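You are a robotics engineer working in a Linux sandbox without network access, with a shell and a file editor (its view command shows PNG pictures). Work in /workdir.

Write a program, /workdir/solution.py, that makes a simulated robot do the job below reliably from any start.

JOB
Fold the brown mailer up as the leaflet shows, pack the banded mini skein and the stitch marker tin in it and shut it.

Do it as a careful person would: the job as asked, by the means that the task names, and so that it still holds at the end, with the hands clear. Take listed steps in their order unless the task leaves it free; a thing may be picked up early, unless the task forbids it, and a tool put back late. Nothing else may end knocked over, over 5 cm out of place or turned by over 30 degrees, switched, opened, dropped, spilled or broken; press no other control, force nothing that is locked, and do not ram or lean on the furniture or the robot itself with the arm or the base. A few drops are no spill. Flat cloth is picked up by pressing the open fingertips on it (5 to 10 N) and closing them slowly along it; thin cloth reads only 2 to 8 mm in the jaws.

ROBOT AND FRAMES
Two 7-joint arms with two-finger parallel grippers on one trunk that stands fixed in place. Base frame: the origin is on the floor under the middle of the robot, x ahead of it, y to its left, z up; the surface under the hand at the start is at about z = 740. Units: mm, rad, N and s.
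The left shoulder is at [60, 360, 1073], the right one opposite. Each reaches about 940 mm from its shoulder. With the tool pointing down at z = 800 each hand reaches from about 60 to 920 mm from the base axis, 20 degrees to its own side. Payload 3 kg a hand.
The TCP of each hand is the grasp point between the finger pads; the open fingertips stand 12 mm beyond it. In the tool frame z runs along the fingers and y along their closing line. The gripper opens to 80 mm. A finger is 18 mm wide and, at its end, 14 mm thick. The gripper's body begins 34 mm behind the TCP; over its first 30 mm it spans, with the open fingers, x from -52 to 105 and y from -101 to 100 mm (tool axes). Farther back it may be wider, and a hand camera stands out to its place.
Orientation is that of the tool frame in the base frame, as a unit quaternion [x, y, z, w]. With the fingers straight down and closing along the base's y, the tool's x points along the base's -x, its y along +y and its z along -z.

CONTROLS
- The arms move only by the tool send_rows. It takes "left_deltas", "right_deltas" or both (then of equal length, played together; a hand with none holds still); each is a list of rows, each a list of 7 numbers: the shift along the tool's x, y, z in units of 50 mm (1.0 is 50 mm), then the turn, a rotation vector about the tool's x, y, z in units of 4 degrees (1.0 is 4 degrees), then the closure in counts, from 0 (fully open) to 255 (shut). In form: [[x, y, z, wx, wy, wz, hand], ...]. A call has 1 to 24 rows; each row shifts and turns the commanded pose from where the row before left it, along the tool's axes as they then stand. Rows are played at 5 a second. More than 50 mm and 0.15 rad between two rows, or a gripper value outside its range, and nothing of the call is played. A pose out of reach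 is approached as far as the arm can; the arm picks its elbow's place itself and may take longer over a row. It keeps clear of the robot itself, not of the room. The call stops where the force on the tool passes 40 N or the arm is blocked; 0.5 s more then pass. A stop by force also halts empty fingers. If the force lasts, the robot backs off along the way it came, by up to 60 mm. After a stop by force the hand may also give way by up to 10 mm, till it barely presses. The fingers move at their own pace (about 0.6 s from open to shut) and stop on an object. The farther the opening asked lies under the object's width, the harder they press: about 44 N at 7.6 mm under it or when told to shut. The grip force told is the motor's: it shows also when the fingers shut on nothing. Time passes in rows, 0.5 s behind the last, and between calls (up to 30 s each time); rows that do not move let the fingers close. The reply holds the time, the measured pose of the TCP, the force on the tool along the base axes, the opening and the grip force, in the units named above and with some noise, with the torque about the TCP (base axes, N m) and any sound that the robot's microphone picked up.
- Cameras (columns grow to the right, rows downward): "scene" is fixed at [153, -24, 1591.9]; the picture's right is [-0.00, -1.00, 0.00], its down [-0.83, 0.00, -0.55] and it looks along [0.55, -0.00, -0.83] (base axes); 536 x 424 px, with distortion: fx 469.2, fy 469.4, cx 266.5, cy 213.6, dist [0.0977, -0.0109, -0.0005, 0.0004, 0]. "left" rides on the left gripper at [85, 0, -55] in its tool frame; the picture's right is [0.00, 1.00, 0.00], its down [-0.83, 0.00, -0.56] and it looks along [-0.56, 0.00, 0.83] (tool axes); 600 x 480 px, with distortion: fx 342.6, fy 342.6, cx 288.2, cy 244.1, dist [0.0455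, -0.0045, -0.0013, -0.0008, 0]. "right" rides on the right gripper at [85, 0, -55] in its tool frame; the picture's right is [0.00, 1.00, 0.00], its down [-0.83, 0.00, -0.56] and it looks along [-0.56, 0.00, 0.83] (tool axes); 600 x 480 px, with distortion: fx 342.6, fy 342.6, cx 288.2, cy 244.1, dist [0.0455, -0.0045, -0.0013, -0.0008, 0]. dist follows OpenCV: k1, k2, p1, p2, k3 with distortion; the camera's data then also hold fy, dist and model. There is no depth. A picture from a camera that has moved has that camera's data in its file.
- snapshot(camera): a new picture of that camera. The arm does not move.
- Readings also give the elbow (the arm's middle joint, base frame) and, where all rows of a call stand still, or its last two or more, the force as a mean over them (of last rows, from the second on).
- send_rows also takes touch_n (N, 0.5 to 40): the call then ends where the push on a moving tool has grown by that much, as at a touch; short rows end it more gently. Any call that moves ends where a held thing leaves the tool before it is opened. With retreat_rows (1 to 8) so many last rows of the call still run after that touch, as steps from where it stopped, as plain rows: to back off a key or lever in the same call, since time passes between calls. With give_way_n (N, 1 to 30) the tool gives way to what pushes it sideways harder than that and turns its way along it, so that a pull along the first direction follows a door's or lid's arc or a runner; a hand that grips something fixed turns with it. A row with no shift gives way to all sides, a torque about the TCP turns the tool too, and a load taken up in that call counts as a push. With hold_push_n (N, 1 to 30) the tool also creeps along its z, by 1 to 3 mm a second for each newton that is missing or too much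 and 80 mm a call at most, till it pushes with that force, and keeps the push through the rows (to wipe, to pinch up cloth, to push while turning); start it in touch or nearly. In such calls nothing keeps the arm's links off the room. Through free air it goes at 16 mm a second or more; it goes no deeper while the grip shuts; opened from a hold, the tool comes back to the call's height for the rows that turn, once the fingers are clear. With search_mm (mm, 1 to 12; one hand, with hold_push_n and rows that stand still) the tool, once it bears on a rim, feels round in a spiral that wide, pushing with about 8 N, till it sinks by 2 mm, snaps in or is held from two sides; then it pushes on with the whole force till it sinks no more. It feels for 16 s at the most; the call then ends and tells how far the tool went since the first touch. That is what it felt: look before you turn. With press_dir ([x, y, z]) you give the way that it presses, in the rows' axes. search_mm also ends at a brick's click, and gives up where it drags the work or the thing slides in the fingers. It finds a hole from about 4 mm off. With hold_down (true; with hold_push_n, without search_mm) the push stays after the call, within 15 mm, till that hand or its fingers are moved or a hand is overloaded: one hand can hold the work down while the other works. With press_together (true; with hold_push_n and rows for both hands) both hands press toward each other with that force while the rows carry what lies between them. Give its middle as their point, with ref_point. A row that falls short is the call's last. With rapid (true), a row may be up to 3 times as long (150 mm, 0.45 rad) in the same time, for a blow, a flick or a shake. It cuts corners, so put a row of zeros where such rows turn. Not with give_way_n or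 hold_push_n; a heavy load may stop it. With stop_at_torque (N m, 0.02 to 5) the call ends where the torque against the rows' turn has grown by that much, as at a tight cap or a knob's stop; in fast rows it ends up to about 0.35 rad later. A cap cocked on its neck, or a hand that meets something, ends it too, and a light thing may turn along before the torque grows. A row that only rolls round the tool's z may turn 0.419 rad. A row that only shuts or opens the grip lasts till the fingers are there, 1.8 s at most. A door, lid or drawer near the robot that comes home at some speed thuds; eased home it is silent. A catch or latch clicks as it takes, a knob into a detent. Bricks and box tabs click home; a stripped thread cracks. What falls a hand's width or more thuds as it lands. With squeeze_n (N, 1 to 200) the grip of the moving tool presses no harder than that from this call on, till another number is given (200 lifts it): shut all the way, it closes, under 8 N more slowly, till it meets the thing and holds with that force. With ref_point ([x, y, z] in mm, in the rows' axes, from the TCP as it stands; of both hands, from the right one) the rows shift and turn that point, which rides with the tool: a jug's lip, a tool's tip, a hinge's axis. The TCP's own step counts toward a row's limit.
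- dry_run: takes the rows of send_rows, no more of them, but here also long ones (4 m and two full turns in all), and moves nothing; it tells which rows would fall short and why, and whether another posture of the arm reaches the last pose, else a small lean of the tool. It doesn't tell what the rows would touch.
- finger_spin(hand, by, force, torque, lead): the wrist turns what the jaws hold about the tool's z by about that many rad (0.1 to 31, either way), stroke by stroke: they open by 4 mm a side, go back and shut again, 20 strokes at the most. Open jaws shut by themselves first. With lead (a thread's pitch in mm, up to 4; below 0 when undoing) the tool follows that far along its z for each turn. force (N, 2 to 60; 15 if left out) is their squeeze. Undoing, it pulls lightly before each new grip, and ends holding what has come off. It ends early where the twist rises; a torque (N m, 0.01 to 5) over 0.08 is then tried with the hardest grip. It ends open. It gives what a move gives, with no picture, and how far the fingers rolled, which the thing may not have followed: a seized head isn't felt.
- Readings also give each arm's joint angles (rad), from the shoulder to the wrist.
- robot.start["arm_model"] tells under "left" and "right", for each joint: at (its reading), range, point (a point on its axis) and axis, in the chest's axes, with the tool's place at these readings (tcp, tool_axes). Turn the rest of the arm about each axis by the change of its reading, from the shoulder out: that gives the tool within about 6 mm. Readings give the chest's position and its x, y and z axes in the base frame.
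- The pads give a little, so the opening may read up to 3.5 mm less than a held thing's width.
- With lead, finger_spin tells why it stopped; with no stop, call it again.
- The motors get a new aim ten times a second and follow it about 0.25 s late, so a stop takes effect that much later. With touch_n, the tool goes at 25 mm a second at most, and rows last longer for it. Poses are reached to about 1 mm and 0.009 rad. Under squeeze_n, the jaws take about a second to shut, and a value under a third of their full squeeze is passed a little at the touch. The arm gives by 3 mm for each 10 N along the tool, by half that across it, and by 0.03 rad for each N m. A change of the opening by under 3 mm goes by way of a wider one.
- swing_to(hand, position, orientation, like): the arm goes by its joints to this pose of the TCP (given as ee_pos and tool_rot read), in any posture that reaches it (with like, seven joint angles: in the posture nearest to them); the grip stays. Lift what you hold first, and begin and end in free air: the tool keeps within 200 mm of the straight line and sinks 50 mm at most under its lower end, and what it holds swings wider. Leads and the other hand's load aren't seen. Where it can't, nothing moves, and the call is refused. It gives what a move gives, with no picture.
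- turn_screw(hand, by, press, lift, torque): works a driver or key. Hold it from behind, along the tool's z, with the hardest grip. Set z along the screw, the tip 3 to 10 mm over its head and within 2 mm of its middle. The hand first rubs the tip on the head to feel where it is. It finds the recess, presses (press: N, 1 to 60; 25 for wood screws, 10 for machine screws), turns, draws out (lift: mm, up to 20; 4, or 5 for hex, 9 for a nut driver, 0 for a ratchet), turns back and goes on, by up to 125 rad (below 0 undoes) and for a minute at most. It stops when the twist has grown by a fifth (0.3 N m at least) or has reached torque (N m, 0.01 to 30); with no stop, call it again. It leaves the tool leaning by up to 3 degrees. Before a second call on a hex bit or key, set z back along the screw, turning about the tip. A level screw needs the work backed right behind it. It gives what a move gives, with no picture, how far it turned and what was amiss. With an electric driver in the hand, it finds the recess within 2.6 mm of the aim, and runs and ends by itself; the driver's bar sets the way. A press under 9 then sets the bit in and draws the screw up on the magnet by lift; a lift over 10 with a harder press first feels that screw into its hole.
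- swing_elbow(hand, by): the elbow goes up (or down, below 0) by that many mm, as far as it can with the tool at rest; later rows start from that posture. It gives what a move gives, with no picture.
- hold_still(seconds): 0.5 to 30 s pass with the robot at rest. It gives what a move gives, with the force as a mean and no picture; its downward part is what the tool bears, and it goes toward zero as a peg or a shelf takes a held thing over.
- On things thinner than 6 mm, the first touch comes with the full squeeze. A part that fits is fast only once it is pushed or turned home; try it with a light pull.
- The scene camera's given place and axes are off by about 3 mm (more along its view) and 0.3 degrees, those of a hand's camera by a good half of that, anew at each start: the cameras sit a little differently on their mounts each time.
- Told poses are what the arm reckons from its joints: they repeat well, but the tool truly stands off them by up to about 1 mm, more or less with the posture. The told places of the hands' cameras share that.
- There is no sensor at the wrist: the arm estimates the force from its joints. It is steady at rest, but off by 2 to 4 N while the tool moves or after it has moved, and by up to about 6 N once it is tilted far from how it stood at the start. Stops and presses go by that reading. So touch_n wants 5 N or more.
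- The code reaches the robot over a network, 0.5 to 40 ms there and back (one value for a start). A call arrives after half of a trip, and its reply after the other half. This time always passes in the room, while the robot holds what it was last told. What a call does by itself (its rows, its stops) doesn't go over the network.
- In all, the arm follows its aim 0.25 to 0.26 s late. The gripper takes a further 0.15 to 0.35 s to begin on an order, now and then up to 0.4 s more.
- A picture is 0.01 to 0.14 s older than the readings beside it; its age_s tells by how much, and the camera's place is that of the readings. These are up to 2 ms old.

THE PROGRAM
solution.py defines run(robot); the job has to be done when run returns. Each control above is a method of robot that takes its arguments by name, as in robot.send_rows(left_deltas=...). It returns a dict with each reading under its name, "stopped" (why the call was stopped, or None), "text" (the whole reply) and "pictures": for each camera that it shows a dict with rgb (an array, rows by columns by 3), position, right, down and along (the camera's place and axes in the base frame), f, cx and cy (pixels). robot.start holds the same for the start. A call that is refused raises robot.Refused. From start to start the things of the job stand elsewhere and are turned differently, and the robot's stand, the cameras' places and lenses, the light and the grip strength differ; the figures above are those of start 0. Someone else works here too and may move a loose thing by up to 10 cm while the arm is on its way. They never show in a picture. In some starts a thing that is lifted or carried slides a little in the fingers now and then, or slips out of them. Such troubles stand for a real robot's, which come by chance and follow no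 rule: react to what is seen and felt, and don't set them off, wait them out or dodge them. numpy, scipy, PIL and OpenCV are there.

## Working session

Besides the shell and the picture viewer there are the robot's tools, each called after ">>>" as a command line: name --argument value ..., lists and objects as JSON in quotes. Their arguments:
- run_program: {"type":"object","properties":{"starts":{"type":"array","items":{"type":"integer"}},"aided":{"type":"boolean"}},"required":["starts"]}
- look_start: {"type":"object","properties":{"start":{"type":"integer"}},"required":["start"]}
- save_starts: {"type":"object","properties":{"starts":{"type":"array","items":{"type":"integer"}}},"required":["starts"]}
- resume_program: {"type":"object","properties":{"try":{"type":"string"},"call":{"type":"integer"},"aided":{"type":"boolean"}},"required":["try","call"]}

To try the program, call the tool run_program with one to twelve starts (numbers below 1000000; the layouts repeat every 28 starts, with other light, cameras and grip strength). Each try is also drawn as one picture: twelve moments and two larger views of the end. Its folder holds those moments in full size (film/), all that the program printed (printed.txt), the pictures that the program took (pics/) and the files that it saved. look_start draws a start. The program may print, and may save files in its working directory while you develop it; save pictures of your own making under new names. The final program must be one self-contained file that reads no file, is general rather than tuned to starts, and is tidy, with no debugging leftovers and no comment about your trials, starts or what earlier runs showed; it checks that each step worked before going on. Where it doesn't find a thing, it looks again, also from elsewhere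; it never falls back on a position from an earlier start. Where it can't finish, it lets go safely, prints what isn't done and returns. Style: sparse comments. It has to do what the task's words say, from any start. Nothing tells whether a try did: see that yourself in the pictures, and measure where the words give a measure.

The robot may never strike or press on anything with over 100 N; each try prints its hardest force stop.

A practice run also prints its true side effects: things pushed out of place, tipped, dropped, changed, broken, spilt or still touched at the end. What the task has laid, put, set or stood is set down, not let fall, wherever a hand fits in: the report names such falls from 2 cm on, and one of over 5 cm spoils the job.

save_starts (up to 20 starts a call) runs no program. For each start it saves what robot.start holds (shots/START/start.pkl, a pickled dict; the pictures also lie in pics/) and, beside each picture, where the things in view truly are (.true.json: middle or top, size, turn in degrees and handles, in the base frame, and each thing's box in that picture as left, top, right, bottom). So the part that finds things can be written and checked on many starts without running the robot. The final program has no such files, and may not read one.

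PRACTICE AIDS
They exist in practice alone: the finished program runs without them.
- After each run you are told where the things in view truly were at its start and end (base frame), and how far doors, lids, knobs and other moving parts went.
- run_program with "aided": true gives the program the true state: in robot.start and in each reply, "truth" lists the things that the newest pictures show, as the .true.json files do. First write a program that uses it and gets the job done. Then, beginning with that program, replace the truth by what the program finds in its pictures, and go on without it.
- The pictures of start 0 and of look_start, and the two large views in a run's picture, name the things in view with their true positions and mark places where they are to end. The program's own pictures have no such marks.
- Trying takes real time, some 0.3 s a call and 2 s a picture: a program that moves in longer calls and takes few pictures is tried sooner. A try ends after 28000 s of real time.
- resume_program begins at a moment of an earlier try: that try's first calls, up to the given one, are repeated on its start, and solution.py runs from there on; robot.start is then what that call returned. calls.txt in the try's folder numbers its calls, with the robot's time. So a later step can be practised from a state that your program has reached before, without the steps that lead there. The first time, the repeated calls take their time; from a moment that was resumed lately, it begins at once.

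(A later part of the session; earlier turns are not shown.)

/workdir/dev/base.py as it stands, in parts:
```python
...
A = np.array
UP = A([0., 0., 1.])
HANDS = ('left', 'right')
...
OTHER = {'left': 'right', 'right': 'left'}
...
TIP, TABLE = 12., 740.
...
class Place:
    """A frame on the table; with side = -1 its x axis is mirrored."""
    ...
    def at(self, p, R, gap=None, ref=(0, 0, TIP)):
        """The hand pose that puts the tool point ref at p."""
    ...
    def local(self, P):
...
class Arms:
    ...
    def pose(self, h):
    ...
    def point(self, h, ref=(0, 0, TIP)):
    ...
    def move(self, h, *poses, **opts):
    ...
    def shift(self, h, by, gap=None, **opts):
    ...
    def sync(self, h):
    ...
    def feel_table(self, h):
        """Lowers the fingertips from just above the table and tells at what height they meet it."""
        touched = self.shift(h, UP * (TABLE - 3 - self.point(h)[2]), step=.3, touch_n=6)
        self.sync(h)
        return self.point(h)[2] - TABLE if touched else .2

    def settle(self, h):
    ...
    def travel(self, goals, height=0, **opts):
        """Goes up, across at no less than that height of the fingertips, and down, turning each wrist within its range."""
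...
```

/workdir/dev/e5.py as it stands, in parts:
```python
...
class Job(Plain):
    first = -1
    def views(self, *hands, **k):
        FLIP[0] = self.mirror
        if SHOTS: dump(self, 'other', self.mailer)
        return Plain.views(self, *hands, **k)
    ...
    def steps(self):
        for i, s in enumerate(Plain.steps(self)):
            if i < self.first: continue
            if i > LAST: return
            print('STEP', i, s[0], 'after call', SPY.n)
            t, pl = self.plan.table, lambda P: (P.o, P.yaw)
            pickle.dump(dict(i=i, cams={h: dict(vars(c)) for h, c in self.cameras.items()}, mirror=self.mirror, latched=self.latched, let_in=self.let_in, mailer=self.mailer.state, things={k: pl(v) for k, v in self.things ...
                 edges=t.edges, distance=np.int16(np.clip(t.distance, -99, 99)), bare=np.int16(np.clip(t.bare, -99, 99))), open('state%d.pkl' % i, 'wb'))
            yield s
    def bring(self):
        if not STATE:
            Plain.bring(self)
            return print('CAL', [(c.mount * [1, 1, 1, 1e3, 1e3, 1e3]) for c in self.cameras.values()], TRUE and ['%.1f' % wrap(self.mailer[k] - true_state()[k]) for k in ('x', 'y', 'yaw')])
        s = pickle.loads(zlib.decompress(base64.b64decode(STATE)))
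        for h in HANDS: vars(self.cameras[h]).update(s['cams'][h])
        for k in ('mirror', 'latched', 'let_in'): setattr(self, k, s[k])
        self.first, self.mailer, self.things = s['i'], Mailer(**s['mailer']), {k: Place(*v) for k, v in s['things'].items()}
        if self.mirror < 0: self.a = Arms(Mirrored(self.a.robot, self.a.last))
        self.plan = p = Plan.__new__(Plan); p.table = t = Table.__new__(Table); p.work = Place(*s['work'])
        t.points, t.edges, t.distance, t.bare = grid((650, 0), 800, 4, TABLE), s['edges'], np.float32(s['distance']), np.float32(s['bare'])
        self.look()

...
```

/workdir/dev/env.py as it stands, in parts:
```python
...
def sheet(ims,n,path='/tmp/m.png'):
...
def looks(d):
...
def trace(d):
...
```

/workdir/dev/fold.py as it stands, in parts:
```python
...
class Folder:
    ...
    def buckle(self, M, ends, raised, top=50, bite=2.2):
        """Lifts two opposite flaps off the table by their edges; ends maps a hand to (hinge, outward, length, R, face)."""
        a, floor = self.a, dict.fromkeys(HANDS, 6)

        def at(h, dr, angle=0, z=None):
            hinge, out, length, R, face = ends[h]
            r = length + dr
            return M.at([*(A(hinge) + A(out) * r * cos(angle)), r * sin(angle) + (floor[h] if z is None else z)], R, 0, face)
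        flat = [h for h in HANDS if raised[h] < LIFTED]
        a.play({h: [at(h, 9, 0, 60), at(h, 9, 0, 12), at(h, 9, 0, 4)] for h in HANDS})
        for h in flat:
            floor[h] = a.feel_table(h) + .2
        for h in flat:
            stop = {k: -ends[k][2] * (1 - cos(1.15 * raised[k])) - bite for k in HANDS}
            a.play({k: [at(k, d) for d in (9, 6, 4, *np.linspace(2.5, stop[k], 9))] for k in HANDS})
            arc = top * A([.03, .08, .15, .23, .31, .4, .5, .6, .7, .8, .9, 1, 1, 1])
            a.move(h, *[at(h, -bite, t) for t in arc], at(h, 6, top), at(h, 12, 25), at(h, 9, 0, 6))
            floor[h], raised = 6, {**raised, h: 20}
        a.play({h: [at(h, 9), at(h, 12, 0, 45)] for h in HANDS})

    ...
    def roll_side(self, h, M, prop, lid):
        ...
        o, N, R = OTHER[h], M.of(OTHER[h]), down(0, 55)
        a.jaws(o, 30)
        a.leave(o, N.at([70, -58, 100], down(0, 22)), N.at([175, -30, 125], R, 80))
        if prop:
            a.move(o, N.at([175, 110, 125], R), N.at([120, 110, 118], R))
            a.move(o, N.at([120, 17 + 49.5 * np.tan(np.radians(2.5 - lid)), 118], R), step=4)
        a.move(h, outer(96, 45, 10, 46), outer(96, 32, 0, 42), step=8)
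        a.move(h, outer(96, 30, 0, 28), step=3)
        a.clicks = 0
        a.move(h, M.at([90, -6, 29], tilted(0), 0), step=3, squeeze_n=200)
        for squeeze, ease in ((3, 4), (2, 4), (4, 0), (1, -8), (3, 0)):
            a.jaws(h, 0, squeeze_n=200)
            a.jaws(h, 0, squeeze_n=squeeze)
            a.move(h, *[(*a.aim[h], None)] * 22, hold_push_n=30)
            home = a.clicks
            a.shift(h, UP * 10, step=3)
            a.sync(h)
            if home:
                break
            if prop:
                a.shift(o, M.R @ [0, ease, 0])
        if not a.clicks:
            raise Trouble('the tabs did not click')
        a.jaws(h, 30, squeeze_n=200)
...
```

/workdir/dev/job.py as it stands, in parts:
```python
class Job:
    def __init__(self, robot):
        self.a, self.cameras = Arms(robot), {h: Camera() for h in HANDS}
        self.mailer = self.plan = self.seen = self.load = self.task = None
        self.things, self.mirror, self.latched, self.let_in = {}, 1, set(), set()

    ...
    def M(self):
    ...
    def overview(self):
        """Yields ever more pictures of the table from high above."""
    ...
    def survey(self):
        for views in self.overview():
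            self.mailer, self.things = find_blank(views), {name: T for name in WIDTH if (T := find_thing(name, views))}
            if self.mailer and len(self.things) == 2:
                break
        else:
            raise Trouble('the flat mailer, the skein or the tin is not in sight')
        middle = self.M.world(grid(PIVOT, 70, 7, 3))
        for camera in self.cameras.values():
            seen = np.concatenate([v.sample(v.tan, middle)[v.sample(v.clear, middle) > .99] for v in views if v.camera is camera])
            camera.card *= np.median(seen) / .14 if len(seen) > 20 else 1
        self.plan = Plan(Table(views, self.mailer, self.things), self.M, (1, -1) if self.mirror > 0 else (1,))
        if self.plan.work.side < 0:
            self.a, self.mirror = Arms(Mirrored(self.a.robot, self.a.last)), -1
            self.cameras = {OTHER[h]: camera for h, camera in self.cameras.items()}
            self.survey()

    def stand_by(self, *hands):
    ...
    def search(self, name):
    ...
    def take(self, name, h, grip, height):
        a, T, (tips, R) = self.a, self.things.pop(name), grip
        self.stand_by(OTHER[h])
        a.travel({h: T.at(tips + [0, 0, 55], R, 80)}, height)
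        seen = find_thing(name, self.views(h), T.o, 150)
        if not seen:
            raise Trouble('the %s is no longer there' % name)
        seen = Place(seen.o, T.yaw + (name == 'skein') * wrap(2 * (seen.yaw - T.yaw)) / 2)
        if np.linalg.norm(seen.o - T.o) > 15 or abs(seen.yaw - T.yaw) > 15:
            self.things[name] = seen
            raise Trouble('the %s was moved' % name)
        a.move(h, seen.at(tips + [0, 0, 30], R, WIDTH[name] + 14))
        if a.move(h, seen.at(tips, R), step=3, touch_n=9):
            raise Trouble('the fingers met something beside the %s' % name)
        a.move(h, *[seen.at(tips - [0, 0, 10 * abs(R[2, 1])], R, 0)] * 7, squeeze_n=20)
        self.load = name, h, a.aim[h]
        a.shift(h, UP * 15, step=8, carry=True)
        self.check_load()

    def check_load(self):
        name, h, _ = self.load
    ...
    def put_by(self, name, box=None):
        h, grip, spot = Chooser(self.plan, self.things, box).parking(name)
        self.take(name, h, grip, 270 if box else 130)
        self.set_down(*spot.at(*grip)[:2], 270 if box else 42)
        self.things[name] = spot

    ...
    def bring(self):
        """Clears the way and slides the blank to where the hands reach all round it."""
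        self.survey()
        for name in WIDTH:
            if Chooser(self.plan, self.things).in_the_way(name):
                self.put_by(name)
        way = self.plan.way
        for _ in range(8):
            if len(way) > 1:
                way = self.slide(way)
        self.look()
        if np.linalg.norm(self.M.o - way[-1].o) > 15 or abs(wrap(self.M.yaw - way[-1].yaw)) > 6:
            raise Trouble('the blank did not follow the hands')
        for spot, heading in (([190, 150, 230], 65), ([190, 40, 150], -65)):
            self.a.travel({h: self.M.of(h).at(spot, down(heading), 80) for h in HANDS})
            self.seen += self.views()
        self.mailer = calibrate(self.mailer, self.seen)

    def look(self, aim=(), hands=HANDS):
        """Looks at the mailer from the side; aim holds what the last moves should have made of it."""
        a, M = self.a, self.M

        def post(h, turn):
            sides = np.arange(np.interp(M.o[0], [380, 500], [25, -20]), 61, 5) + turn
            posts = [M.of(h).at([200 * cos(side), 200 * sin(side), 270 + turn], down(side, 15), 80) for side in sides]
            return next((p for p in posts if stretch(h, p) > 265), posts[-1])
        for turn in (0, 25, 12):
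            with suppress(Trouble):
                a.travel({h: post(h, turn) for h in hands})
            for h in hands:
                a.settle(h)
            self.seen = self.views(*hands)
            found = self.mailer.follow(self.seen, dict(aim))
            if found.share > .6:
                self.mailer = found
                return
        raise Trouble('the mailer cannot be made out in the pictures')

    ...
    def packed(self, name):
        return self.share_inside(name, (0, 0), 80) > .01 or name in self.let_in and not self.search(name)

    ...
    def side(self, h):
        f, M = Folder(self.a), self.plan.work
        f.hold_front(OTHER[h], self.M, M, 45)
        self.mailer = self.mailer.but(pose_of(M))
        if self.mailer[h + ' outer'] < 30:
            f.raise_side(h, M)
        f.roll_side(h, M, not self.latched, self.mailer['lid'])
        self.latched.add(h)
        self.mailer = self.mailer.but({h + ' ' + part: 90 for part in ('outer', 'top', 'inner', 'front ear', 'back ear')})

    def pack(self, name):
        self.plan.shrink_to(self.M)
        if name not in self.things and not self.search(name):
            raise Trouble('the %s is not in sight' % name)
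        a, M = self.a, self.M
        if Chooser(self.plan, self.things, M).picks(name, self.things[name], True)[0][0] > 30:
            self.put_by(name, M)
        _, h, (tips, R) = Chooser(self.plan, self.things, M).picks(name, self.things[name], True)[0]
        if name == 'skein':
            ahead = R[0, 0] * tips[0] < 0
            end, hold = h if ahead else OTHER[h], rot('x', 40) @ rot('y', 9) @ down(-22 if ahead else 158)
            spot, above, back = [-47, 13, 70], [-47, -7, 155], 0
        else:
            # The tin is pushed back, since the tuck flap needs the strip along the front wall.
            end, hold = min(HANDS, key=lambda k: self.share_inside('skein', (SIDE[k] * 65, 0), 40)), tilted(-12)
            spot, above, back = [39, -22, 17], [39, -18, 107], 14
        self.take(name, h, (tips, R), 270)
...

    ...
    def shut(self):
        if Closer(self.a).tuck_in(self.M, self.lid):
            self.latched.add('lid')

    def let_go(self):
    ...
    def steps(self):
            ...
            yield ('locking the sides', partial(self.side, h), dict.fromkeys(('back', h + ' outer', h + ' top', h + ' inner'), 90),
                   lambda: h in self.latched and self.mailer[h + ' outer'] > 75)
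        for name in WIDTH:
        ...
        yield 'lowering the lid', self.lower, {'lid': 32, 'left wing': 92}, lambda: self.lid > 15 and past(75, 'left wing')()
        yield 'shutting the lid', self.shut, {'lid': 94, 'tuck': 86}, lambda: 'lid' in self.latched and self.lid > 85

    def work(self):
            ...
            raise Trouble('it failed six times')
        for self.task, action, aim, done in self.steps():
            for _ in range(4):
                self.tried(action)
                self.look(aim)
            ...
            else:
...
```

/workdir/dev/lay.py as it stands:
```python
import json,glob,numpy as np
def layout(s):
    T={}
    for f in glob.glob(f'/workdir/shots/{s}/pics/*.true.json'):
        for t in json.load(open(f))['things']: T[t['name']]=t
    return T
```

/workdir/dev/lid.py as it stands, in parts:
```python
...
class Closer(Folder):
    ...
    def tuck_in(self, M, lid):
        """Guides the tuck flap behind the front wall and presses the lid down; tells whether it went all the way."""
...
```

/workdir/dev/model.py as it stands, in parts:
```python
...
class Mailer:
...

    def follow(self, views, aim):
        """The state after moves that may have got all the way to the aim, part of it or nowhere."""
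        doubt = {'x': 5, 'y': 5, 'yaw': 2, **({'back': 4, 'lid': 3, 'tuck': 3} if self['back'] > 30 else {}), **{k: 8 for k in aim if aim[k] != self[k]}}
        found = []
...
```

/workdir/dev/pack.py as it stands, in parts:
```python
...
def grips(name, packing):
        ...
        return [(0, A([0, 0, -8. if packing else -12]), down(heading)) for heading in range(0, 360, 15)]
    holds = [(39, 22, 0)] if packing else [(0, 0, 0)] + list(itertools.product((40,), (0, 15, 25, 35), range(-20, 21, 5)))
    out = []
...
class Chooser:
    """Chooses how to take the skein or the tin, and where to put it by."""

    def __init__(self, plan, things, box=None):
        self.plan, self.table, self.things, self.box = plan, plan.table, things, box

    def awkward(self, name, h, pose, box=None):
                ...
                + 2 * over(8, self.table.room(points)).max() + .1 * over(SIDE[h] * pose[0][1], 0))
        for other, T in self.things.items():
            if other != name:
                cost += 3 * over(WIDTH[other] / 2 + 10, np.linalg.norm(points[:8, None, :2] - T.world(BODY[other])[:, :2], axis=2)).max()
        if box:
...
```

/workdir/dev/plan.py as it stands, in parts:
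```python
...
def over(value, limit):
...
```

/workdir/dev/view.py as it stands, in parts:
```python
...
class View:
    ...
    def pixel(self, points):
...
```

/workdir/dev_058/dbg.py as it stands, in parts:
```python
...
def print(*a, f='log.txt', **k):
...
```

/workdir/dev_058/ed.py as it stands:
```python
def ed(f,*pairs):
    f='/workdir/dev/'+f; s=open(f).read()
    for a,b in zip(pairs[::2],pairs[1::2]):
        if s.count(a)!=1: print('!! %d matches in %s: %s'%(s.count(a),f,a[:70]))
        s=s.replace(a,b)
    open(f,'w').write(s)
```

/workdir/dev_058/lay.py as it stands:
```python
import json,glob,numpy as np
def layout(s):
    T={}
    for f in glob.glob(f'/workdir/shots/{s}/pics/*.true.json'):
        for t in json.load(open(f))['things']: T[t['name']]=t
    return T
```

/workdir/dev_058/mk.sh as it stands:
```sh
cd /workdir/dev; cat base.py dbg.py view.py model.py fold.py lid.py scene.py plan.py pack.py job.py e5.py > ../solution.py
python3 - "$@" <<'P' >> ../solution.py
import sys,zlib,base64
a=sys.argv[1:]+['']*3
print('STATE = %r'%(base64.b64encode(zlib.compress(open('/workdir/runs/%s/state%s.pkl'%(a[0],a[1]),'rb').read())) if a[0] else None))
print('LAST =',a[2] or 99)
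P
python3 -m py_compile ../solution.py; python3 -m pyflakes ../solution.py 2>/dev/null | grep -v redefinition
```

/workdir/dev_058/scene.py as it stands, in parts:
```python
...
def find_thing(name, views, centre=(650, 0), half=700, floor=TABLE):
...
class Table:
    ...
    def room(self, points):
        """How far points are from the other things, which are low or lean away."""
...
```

View /tmp/m.png

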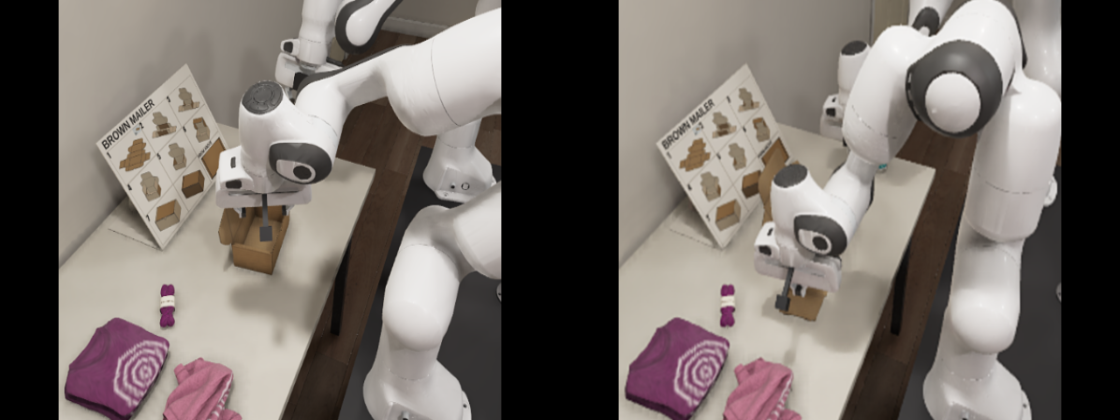

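```bash
cd /workdir/dev; python3 - <<'E'
from ed import ed
ed('base.py','''        touched = self.shift(h, UP * (TABLE - 3 - self.point(h)[2]), step=.3, touch_n=6)
        self.sync(h)
        return self.point(h)[2] - TABLE if touched else .2
''','''        self.shift(h, UP * (TABLE - 4.5 - self.point(h)[2]), step=.4, touch_n=6)
        reached = self.point(h)[2] - TABLE
        height = reached if reached > -2 else .2
        self.move(h, (self.pose(h)[0] + UP * (height + 1.5 - reached), self.aim[h][1], None), step=2)
        self.sync(h)
        return height
''')
ed('fold.py','a.feel_table(h) + .2','a.feel_table(h) + .4',"for d in (9, 6, 4,","for d in (9, 9, 6, 4,",
"        a.clicks = 0\n","","a.shift(h, UP * 10, step=3)","a.shift(h, UP * 10, step=3, touch_n=40)")
ed('job.py',"f.roll_side(h, M, not self.latched, self.mailer['lid'])\n        self.latched.add(h)\n","f.roll_side(h, M, self.mailer[OTHER[h] + ' outer'] < 75, self.mailer['lid'])\n",
"lambda: h in self.latched and","lambda: self.a.clicks and",
"        if Closer(self.a).tuck_in(self.M, self.lid):\n            self.latched.add('lid')\n","        self.lid_home = Closer(self.a).tuck_in(self.M, self.lid)\n","'lid' in self.latched","self.lid_home",
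"self.things, self.mirror, self.latched, self.let_in = {}, 1, set(), set()","self.things, self.mirror, self.let_in, self.lid_home, self.bad_grips = {}, 1, set(), False, []",
'''self.steps():
            for _ in''','''self.steps():
            self.a.clicks = 0
            for _ in''',
'''    def views(self,''','''    def chooser(self, box=None):
        return Chooser(self.plan, self.things, self.bad_grips, box)

    def views(self,''',
"Chooser(self.plan, self.things, box).parking","self.chooser(box).parking","Chooser(self.plan, self.things).in_the_way","self.chooser().in_the_way",
"if Chooser(self.plan, self.things, M).picks","if self.chooser(M).picks","= Chooser(self.plan, self.things, M).picks","= self.chooser(M).picks",
'''        self.stand_by(OTHER[h])
        a.travel({h: T.at(tips''','''        self.stand_by(OTHER[h])
        self.bad_grips.append(T.at(tips, R))
        a.travel({h: T.at(tips''','''        a.shift(h, UP * 15, step=8, carry=True)
        self.check_load()
''','''        a.shift(h, UP * 15, step=8, carry=True)
        self.check_load()
        self.bad_grips.pop()
''')
ed('pack.py','''things, box=None):
        self.plan, self.table, self.things, self.box = plan, plan.table, things, box''','''things, bad_grips, box):
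        self.plan, self.table, self.things, self.bad_grips, self.box = plan, plan.table, things, bad_grips, box''',
'''        for other, T in self.things.items():
            if other != name:
                cost''','''        low = points[points[:, 2] < TABLE + 48] * [1, 1, 0] + UP * TABLE
        cost += 3 * over(20, self.table.room(low)).max()
        cost += 15 * sum(np.linalg.norm(p - pose[0]) < 25 and np.trace(R.T @ pose[1]) > 2.75 for p, R, _ in self.bad_grips)
        for other, T in self.things.items():
            if other != name:
                cost''')
ed('e5.py',"latched=self.latched, ","","'latched', ","")
E
sh mk.sh
```

```text
(no output)
```

>>> run_program --starts '[4,5,11,12]' --aided true

```text
start 4: the program ran to its end; ended at 767 s after 377 calls; force stops 0; side effects: banded mini skein was let fall 3 cm into its place; picture: runs/061_start4/film.png
truly, at the start (base frame, mm): brown mailer middle [440.0, 86.0, 741.0], turned -94.0 degrees; banded mini skein middle [376.0, 385.0, 752.0], turned -9.0 degrees; brown mailer inside top [444.0, 86.0, 743.0], turned -94.0 degrees; stitch marker tin middle [503.0, -252.0, 749.0], turned 150.0 degrees; brown mailer left inner wall middle [454.0, 286.0, 741.0], turned to 0.0 degrees (shut 90.0, open 0.0); brown mailer left wall top middle [451.0, 250.0, 741.0], turned to 0.0 degrees (shut 90.0, open 0.0); brown mailer left outer wall middle [449.0, 213.0, 741.0], turned to -0.0 degrees (shut 90.0, open 0.0); brown mailer left front ear middle [362.0, 206.0, 741.0], turned to -0.0 degrees (shut 90.0, open 0.0); brown mailer left back ear middle [534.0, 194.0, 741.0], turned to 0.0 degrees (shut 90.0, open 0.0); brown mailer right back ear middle [518.0, -33.0, 741.0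], turned to 0.0 degrees (shut 90.0, open 0.0); brown mailer right lid wing middle [606.0, -32.0, 741.0], turned to 0.0 degrees (shut 90.0, open 0.0); brown mailer right inner wall middle [427.0, -113.0, 741.0], turned to 0.0 degrees (shut 90.0, open 0.0); brown mailer right wall top middle [429.0, -77.0, 741.0], turned to 0.0 degrees (shut 90.0, open 0.0); brown mailer right outer wall middle [431.0, -40.0, 741.0], turned to -0.0 degrees (shut 90.0, open 0.0); brown mailer front wall middle [353.0, 92.0, 741.0], turned to 0.0 degrees (shut 90.0, open 0.0); brown mailer left lid wing middle [620.0, 181.0, 741.0], turned to 0.0 degrees (shut 90.0, open 0.0)
truly, at the end (base frame, mm): brown mailer left wall top middle [482.0, 202.0, 809.0], turned to 88.1 degrees (shut 90.0, open 0.0); brown mailer right wall top middle [511.0, 24.0, 809.0], turned to 89.3 degrees (shut 90.0, open 0.0); brown mailer left lid wing middle [486.0, 193.0, 782.0], turned to 92.5 degrees (shut 90.0, open 0.0); brown mailer left outer wall middle [481.0, 205.0, 775.0], turned to 89.6 degrees (shut 90.0, open 0.0); brown mailer left inner wall middle [482.0, 198.0, 776.0], turned to 91.3 degrees (shut 90.0, open 0.0); brown mailer right lid wing middle [513.0, 32.0, 782.0], turned to 89.1 degrees (shut 90.0, open 0.0); brown mailer right outer wall middle [511.0, 21.0, 775.0], turned to 89.6 degrees (shut 90.0, open 0.0); brown mailer right inner wall middle [510.0, 28.0, 776.0], turned to 90.1 degrees (shut 90.0, open 0.0); brown mailer lid middle [498.0, 113.0, 807.0], turned to 92.6 degrees (shut 90.0, open 0.0); brown mailer front wall middle [443.0, 104.0, 775.0], turned to 89.9 degrees (shut 90.0, open 0.0); brown mailer tuck flap middle [446.0, 105.0, 775.0], turned to 86.9 degrees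 (shut 90.0, open 0.0); brown mailer back wall middle [550.0, 122.0, 775.0], turned to 89.5 degrees (shut 90.0, open 0.0); pink toddler t-shirt middle [430.0, 573.0, 762.0], its own corners (two of the hem, then the upper outer ends) [[486.0, 618.0, 756.0], [483.0, 586.0, 741.0], [427.0, 601.0, 741.0], [484.0, 469.0, 741.0]], the middle of its top edge [395.0, 557.0, 744.0], 23% lying open; folded toddler t-shirt middle [655.0, 561.0, 770.0], turned -89.0 degrees
truly, parts that move: brown mailer left inner wall turns from 90 (shut) to 0 (open) degrees: 0 at the start, 0 to 128.3 on the way, 91.3 at the end; brown mailer left wall top turns from 90 (shut) to 0 (open) degrees: 0 at the start, -4.1 to 89.6 on the way, 88.1 at the end; brown mailer left outer wall turns from 90 (shut) to 0 (open) degrees: -0 at the start, -0 to 90.5 on the way, 89.6 at the end; brown mailer left front ear turns from 90 (shut) to 0 (open) degrees: -0 at the start, -41.7 to 158 on the way, 89.5 at the end; brown mailer left back ear turns from 90 (shut) to 0 (open) degrees: 0 at the start, 0 to 140.4 on the way, 89.5 at the end; brown mailer right back ear turns from 90 (shut) to 0 (open) degrees: 0 at the start, 0 to 139.4 on the way, 89.5 at the end; brown mailer right lid wing turns from 90 (shut) to 0 (open) degrees: 0 at the start, 0 to 157.6 on the way, 89.1 at the end; brown mailer right inner wall turns from 90 (shut) to 0 (open) degrees: 0 at the start, 0 to 110.1 on the way, 90.1 at the end
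The mailer is folded, packed and shut.

start 5: the program ran to its end; ended at 789 s after 388 calls; force stops 2, the hardest at 40 N; side effects: banded mini skein was let fall 2 cm into its place; picture: runs/061_start5/film.png
truly, at the start (base frame, mm): brown mailer middle [569.0, -4.0, 741.0], turned -112.0 degrees; banded mini skein middle [791.0, 233.0, 752.0], turned 112.0 degrees; brown mailer inside top [573.0, -6.0, 743.0], turned -112.0 degrees; stitch marker tin middle [374.0, -194.0, 749.0], turned -20.0 degrees; brown mailer right lid wing middle [690.0, -168.0, 741.0], turned to 0.0 degrees (shut 90.0, open 0.0); brown mailer right back ear middle [607.0, -142.0, 741.0], turned to 0.0 degrees (shut 90.0, open 0.0); brown mailer right wall top middle [508.0, -156.0, 741.0], turned to 0.0 degrees (shut 90.0, open 0.0); brown mailer right inner wall middle [494.0, -190.0, 741.0], turned to 0.0 degrees (shut 90.0, open 0.0); brown mailer right outer wall middle [522.0, -122.0, 741.0], turned to -0.0 degrees (shut 90.0, open 0.0); brown mailer lid middle [730.0, -69.0, 741.0], turned to -0.0 degrees (shut 90.0, open 0.0); mailer leaflet middle [862.0, -367.0, 873.0], turned -135.0 degrees; brown mailer back wall middle [650.0, -37.0, 741.0], turned to -0.0 degrees (shut 90.0, open 0.0); brown mailer tuck flap middle [806.0, -100.0, 741.0], turned to -0.0 degrees (shut 90.0, open 0.0); brown mailer right front ear middle [447.0, -78.0, 741.0], turned to -0.0 degrees (shut 90.0, open 0.0); brown mailer left lid wing middle [770.0, 30.0, 741.0], turned to 0.0 degrees (shut 90.0, open 0.0); brown mailer front wall middle [488.0, 28.0, 741.0], turned to 0.0 degrees (shut 90.0, open 0.0)
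truly, at the end (base frame, mm): brown mailer right wall top middle [481.0, -240.0, 809.0], turned to 89.3 degrees (shut 90.0, open 0.0); brown mailer left wall top middle [514.0, -63.0, 809.0], turned to 89.3 degrees (shut 90.0, open 0.0); brown mailer right lid wing middle [486.0, -232.0, 782.0], turned to 92.0 degrees (shut 90.0, open 0.0); brown mailer right outer wall middle [480.0, -244.0, 775.0], turned to 89.6 degrees (shut 90.0, open 0.0); brown mailer left lid wing middle [516.0, -73.0, 782.0], turned to 91.9 degrees (shut 90.0, open 0.0); brown mailer right inner wall middle [482.0, -237.0, 776.0], turned to 90.1 degrees (shut 90.0, open 0.0); brown mailer left outer wall middle [515.0, -60.0, 775.0], turned to 89.6 degrees (shut 90.0, open 0.0); brown mailer left inner wall middle [514.0, -67.0, 776.0], turned to 90.1 degrees (shut 90.0, open 0.0); brown mailer lid middle [499.0, -152.0, 807.0], turned to 92.6 degrees (shut 90.0, open 0.0); brown mailer front wall middle [445.0, -142.0, 775.0], turned to 90.1 degrees (shut 90.0, open 0.0); brown mailer tuck flap middle [448.0, -142.0, 774.0], turned to 87.0 degrees (shut 90.0, open 0.0); brown mailer back wall middle [551.0, -162.0, 775.0], turned to 89.6 degrees (shut 90.0, open 0.0)
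truly, parts that move: brown mailer right lid wing turns from 90 (shut) to 0 (open) degrees: 0 at the start, -0.9 to 157.5 on the way, 92 at the end; brown mailer right back ear turns from 90 (shut) to 0 (open) degrees: 0 at the start, -0.3 to 138.5 on the way, 89.5 at the end; brown mailer right wall top turns from 90 (shut) to 0 (open) degrees: 0 at the start, -4.1 to 90.8 on the way, 89.3 at the end; brown mailer right inner wall turns from 90 (shut) to 0 (open) degrees: 0 at the start, 0 to 125.8 on the way, 90.1 at the end; brown mailer right outer wall turns from 90 (shut) to 0 (open) degrees: -0 at the start, -0 to 90.5 on the way, 89.6 at the end; brown mailer lid turns from 90 (shut) to 0 (open) degrees: -0 at the start, -16.3 to 92.6 on the way, 92.6 at the end; brown mailer back wall turns from 90 (shut) to 0 (open) degrees: -0 at the start, -0 to 134.4 on the way, 89.6 at the end; brown mailer tuck flap turns from 90 (shut) to 0 (open) degrees: -0 at the start, -10.5 to 109.7 on the way, 87 at the end
Hitch: stopped in row 5 (right hand): the force on the tool passed its limit at 40 N (the readings are from after the stop); the commanded pose is now
The mailer is folded, packed and shut.

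start 11: the program ran to its end; ended at 785 s after 387 calls; force stops 2, the hardest at 40 N; side effects: none; picture: runs/061_start11/film.png
truly, at the start (base frame, mm): brown mailer middle [601.0, -38.0, 741.0], turned -19.0 degrees; banded mini skein middle [780.0, 256.0, 752.0], turned -46.0 degrees; brown mailer inside top [602.0, -34.0, 743.0], turned -19.0 degrees; stitch marker tin middle [366.0, -315.0, 749.0], turned -62.0 degrees; brown mailer left lid wing middle [556.0, 161.0, 741.0], turned to 0.0 degrees (shut 90.0, open 0.0); brown mailer tuck flap middle [684.0, 204.0, 741.0], turned to -0.0 degrees (shut 90.0, open 0.0); brown mailer lid middle [657.0, 126.0, 741.0], turned to -0.0 degrees (shut 90.0, open 0.0); brown mailer left back ear middle [521.0, 81.0, 741.0], turned to 0.0 degrees (shut 90.0, open 0.0); brown mailer back wall middle [629.0, 45.0, 741.0], turned to -0.0 degrees (shut 90.0, open 0.0); brown mailer left outer wall middle [481.0, 3.0, 741.0], turned to -0.0 degrees (shut 90.0, open 0.0); brown mailer left wall top middle [446.0, 15.0, 741.0], turned to -0.0 degrees (shut 90.0, open 0.0); brown mailer left inner wall middle [412.0, 27.0, 741.0], turned to -0.0 degrees (shut 90.0, open 0.0); brown mailer right lid wing middle [758.0, 92.0, 741.0], turned to 0.0 degrees (shut 90.0, open 0.0); brown mailer front wall middle [573.0, -120.0, 741.0], turned to 0.0 degrees (shut 90.0, open 0.0); brown mailer left front ear middle [465.0, -82.0, 741.0], turned to -0.0 degrees (shut 90.0, open 0.0); brown mailer right back ear middle [737.0, 7.0, 741.0], turned to 0.0 degrees (shut 90.0, open 0.0)
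truly, at the end (base frame, mm): brown mailer right wall top middle [479.0, -244.0, 809.0], turned to 88.9 degrees (shut 90.0, open 0.0); brown mailer left wall top middle [509.0, -66.0, 809.0], turned to 88.6 degrees (shut 90.0, open 0.0); brown mailer right lid wing middle [484.0, -235.0, 783.0], turned to 92.8 degrees (shut 90.0, open 0.0); brown mailer right outer wall middle [478.0, -247.0, 775.0], turned to 89.6 degrees (shut 90.0, open 0.0); brown mailer left lid wing middle [511.0, -75.0, 783.0], turned to 89.1 degrees (shut 90.0, open 0.0); brown mailer right inner wall middle [479.0, -240.0, 776.0], turned to 90.5 degrees (shut 90.0, open 0.0); brown mailer left outer wall middle [510.0, -63.0, 775.0], turned to 89.6 degrees (shut 90.0, open 0.0); brown mailer left inner wall middle [508.0, -70.0, 776.0], turned to 90.7 degrees (shut 90.0, open 0.0); brown mailer lid middle [497.0, -156.0, 808.0], turned to 92.3 degrees (shut 90.0, open 0.0); brown mailer tuck flap middle [445.0, -147.0, 777.0], turned to 87.2 degrees (shut 90.0, open 0.0); brown mailer front wall middle [441.0, -146.0, 775.0], turned to 89.9 degrees (shut 90.0, open 0.0); brown mailer back wall middle [548.0, -164.0, 775.0], turned to 88.6 degrees (shut 90.0, open 0.0)
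truly, parts that move: brown mailer left lid wing turns from 90 (shut) to 0 (open) degrees: 0 at the start, 0 to 158.7 on the way, 89.1 at the end; brown mailer tuck flap turns from 90 (shut) to 0 (open) degrees: -0 at the start, -10.7 to 108.4 on the way, 87.2 at the end; brown mailer lid turns from 90 (shut) to 0 (open) degrees: -0 at the start, -13.6 to 92.5 on the way, 92.3 at the end; brown mailer left back ear turns from 90 (shut) to 0 (open) degrees: 0 at the start, 0 to 141.2 on the way, 89.5 at the end; brown mailer back wall turns from 90 (shut) to 0 (open) degrees: -0 at the start, -0.1 to 132.6 on the way, 88.6 at the end; brown mailer left outer wall turns from 90 (shut) to 0 (open) degrees: -0 at the start, -0 to 90.5 on the way, 89.6 at the end; brown mailer left wall top turns from 90 (shut) to 0 (open) degrees: -0 at the start, -4.1 to 89.9 on the way, 88.6 at the end; brown mailer left inner wall turns from 90 (shut) to 0 (open) degrees: -0 at the start, -0 to 124.8 on the way, 90.7 at the end
Hitch: stopped in row 1 (right hand): the force on the tool passed its limit at 40 N (the readings are from after the stop); the commanded pose is now
Hitch: the skein was moved
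The mailer is folded, packed and shut.

start 12: the program ran to its end; ended at 734 s after 359 calls; force stops 0; side effects: none; picture: runs/061_start12/film.png
truly, at the start (base frame, mm): brown mailer middle [485.0, 24.0, 741.0], turned -131.0 degrees; banded mini skein middle [382.0, 272.0, 752.0], turned 139.0 degrees; brown mailer inside top [488.0, 21.0, 743.0], turned -131.0 degrees; stitch marker tin middle [432.0, -263.0, 749.0], turned -127.0 degrees; brown mailer right lid wing middle [547.0, -170.0, 741.0], turned to 0.0 degrees (shut 90.0, open 0.0); brown mailer right back ear middle [476.0, -119.0, 741.0], turned to 0.0 degrees (shut 90.0, open 0.0); brown mailer lid middle [616.0, -89.0, 741.0], turned to -0.0 degrees (shut 90.0, open 0.0); brown mailer right wall top middle [378.0, -101.0, 741.0], turned to 0.0 degrees (shut 90.0, open 0.0); brown mailer right inner wall middle [355.0, -128.0, 741.0], turned to 0.0 degrees (shut 90.0, open 0.0); brown mailer tuck flap middle [679.0, -142.0, 741.0], turned to -0.0 degrees (shut 90.0, open 0.0); brown mailer right outer wall middle [402.0, -73.0, 741.0], turned to -0.0 degrees (shut 90.0, open 0.0); brown mailer back wall middle [551.0, -33.0, 741.0], turned to -0.0 degrees (shut 90.0, open 0.0); brown mailer left inner wall middle [614.0, 176.0, 741.0], turned to 0.0 degrees (shut 90.0, open 0.0); brown mailer left front ear middle [493.0, 166.0, 741.0], turned to -0.0 degrees (shut 90.0, open 0.0); brown mailer left wall top middle [591.0, 148.0, 741.0], turned to 0.0 degrees (shut 90.0, open 0.0); brown mailer left outer wall middle [567.0, 120.0, 741.0], turned to -0.0 degrees (shut 90.0, open 0.0)
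truly, at the end (base frame, mm): brown mailer right wall top middle [484.0, -162.0, 809.0], turned to 86.7 degrees (shut 90.0, open 0.0); brown mailer left wall top middle [515.0, 16.0, 809.0], turned to 88.2 degrees (shut 90.0, open 0.0); brown mailer right lid wing middle [488.0, -155.0, 782.0], turned to 89.1 degrees (shut 90.0, open 0.0); brown mailer right outer wall middle [483.0, -165.0, 775.0], turned to 89.6 degrees (shut 90.0, open 0.0); brown mailer right inner wall middle [485.0, -158.0, 776.0], turned to 92.7 degrees (shut 90.0, open 0.0); brown mailer left lid wing middle [517.0, 7.0, 782.0], turned to 90.8 degrees (shut 90.0, open 0.0); brown mailer left outer wall middle [516.0, 19.0, 775.0], turned to 89.6 degrees (shut 90.0, open 0.0); brown mailer left inner wall middle [515.0, 12.0, 776.0], turned to 91.2 degrees (shut 90.0, open 0.0); brown mailer lid middle [501.0, -73.0, 807.0], turned to 92.0 degrees (shut 90.0, open 0.0); brown mailer tuck flap middle [450.0, -64.0, 775.0], turned to 87.6 degrees (shut 90.0, open 0.0); brown mailer front wall middle [447.0, -64.0, 775.0], turned to 90.1 degrees (shut 90.0, open 0.0); brown mailer back wall middle [553.0, -82.0, 775.0], turned to 89.9 degrees (shut 90.0, open 0.0); mailer leaflet middle [857.0, 49.0, 873.0], turned -90.0 degrees
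truly, parts that move: brown mailer right lid wing turns from 90 (shut) to 0 (open) degrees: 0 at the start, -1.4 to 158.3 on the way, 89.1 at the end; brown mailer right back ear turns from 90 (shut) to 0 (open) degrees: 0 at the start, 0 to 139.2 on the way, 89.5 at the end; brown mailer lid turns from 90 (shut) to 0 (open) degrees: -0 at the start, -13.2 to 92 on the way, 92 at the end; brown mailer right wall top turns from 90 (shut) to 0 (open) degrees: 0 at the start, -4 to 90 on the way, 86.7 at the end; brown mailer right inner wall turns from 90 (shut) to 0 (open) degrees: 0 at the start, 0 to 131.6 on the way, 92.7 at the end; brown mailer tuck flap turns from 90 (shut) to 0 (open) degrees: -0 at the start, -10 to 111 on the way, 87.6 at the end; brown mailer right outer wall turns from 90 (shut) to 0 (open) degrees: -0 at the start, -0 to 90.5 on the way, 89.6 at the end; brown mailer back wall turns from 90 (shut) to 0 (open) degrees: -0 at the start, -0 to 131.8 on the way, 89.9 at the end
The mailer is folded, packed and shut.
```

```bash
cd /workdir/dev; for s in 5 11; do grep -B2 "^[0-9].*limit" ../runs/061_start$s/log.txt | sed 's/stopped in row \([0-9]*\).*/STOP \1/; s/ [0-9]*s / /; s/  */ /g' | cut -c1-110; done; cat > sk.py <<'E'
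exec(open('/workdir/dev/env.py').read())
for d in sys.argv[1:]:
    T=trace(d); log=open('/workdir/runs/%s/log.txt'%d).read()
    a,b=[int(re.search(r'STEP %d .*call (\d+)'%i,log)[1]) for i in (7,8)]
    ns=[int(n) for n in re.findall(r'^(\d+) \d+s set_down',log,re.M) if a<int(n)<b][-4:]
    tr={}; s=d
    for n in range(a-3,b):
        tr.update({t['name']:t for t in T[n].get('truth',[])})
        if n in ns[:3]:
            m=tr['brown mailer']; M=Place([*m['centre'][:2],740],m['yaw']); k=tr['banded mini skein']
            s+=' %s w%.0f'%(np.round(M.local(k['centre'])).astype(int),min(T[n][h+'_width'] for h in HANDS))
    print(s,{x:k[x] for x in k if x in('size',)})
E
python3 sk.py 061_start4 061_start5 061_start11 061_start12 059_start9 059_start10 059_start14 059_start3
```

```text
151 feel_table r(250 1 0.0)w0.0 touch
152 feel_table r(250 0 1.3)w0.0 
153 buckle l(-246 2 0.8)w0.0 r(247 -0 0.9)w0.0 STOP 5
Hitch: STOP 5
154 let_go l(-246 1 0.8)w23.9 STOP 1
151 feel_table l(-249 1 0.5)w0.0 touch
152 feel_table l(-249 1 2.2)w0.0 
153 feel_table r(250 1 0.4)w14.0 STOP 14
154 feel_table r(250 1 0.3)w14.1 STOP 1
061_start4 [12 16 50] w15 [13 14 49] w22 [25 23 15] w41 {}
061_start5 [-25  11  60] w16 [-25  12  59] w24 [-21  28  15] w42 {}
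061_start11 [-25  10  55] w16 [-25  10  55] w21 [-25  20  15] w41 {}
061_start12 [11 18 50] w14 [11 15 49] w24 [24 21 21] w41 {}
059_start9 [-25  10  59] w16 [-24  10  59] w24 [-27  16  15] w41 {}
059_start10 [15 13 49] w14 [14 13 49] w22 [27 17 15] w41 {}
059_start14 [-22   4  53] w16 [-22   5  53] w21 [-25  13  15] w41 {}
059_start3 [13 15 52] w14 [14 15 50] w21 [22 29 21] w41 {}
```

```bash
cd /workdir/dev; cat > sk2.py <<'E'
exec(open('/workdir/dev/env.py').read())
for d in sys.argv[1:]:
    T=trace(d); log=open('/workdir/runs/%s/log.txt'%d).read()
    a,b=[int(re.search(r'STEP %d .*call (\d+)'%i,log)[1]) for i in (7,8)]
    ns=[(int(n),h) for n,h in re.findall(r'^(\d+) \d+s take (.)',log,re.M) if a<int(n)<b][-3:]
    h={'l':'left','r':'right'}[ns[0][1]]; ns=[n for n,_ in ns]; ns+=[ns[-1]+1]+[int(n) for n in re.findall(r'^(\d+) \d+s set_down',log,re.M) if a<int(n)<b][-4:-3]
    tr={}; s=d
    for n in range(1,b):
        tr.update({t['name']:t for t in T[n].get('truth',[])})
        if n in ns:
            R=Rot.from_quat(T[n][h+'_tool_rot']).as_matrix()
            s+=' %s'%(np.round((A(tr['banded mini skein']['centre'])-T[n][h+'_ee_pos'])@R).astype(int))
    print(s)
E
python3 sk2.py 061_start4 061_start12 059_start10 059_start3 061_start5 061_start11 059_start9 059_start14
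```

```text
061_start4 [39  0 21] [39  0 20] [37  0 23] [39  2 21] [39  4 23]
061_start12 [38 -3 21] [39  0 21] [39  0 22] [39  2 21] [38  4 22]
059_start10 [40 -1 22] [39 -1 21] [39 -1 24] [39  1 21] [39  0 21]
059_start3 [38 -1 21] [39  0 20] [38  0 21] [38  2 20] [38  3 20]
061_start5 [-25  -1  16] [-24   0  16] [-23   1  17] [-24  -1  15] [-24  -1  15]
061_start11 [-28  -2  17] [-27   0  17] [-27   0  18] [-27  -2  17] [-27  -3  18]
059_start9 [-24   0  16] [-25   0  15] [-25  -1  16] [-24  -1  15] [-24  -2  15]
059_start14 [-29   1  17] [-29   0  18] [-28  -1  19] [-32  -6  16] [-32  -6  17]
```

```bash
cd /workdir/dev; python3 - <<'E'
from ed import ed
ed('pack.py','[(39, 22, 0)]','[(36, 22, 0)]')
ed('job.py',"T.at(tips + [0, 0, 55], R, 80)","T.at(tips + [0, 0, 55 + 160 * over(0, R[2, 0])], R, 80)",
'''        for views in self.overview():
            found = find_thing(name, views)
            if found and not (np.abs(self.M.local(found.o)[:2]) < [95, 56]).all():
                self.things[name] = found
                break
''','''        """Looks for a thing that has gone astray; tells whether it lies outside the box."""
        found = next(filter(None, (find_thing(name, views) for views in self.overview())), None)
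        if found and (np.abs(self.M.local(found.o)[:2]) < [95, 56]).all():
            self.let_in.add(name)
        elif found:
            self.things[name] = found
''',
"or name in self.let_in and not self.search(name)","or name not in self.things and not self.search(name) and name in self.let_in",
"for turn in (0, 25, 12):","for turn, stray in ((0, 1), (25, 3), (12, 6)):","self.seen, dict(aim))","self.seen, dict(aim), stray)")
ed('model.py',"def follow(self, views, aim):","def follow(self, views, aim, stray):","{'x': 5, 'y': 5, 'yaw': 2,","{'x': 5 * stray, 'y': 5 * stray, 'yaw': 2 * stray,")
E
sh mk.sh; cat > /tmp/t.py <<'E'
exec(open('/workdir/dev/env.py').read())
ims=[]
for d,ks in (('058_start7',(-4,-3)),):
    Ls=[L for L in looks(d) if L['kind']=='look']
    for k in ks:
        L=Ls[k]
        for v in L['views']:
            c=v.pixel(A(L['things']['stitch marker tin']['centre'])).astype(int); im=v.rgb[c[1]-40:c[1]+40,c[0]-40:c[0]+40]*1.5; ims.append(cv2.resize(im,None,fx=2.5,fy=2.5,interpolation=cv2.INTER_CUBIC))
sheet(ims,4)
E
python3 /tmp/t.py
```

```text
(no output)
```

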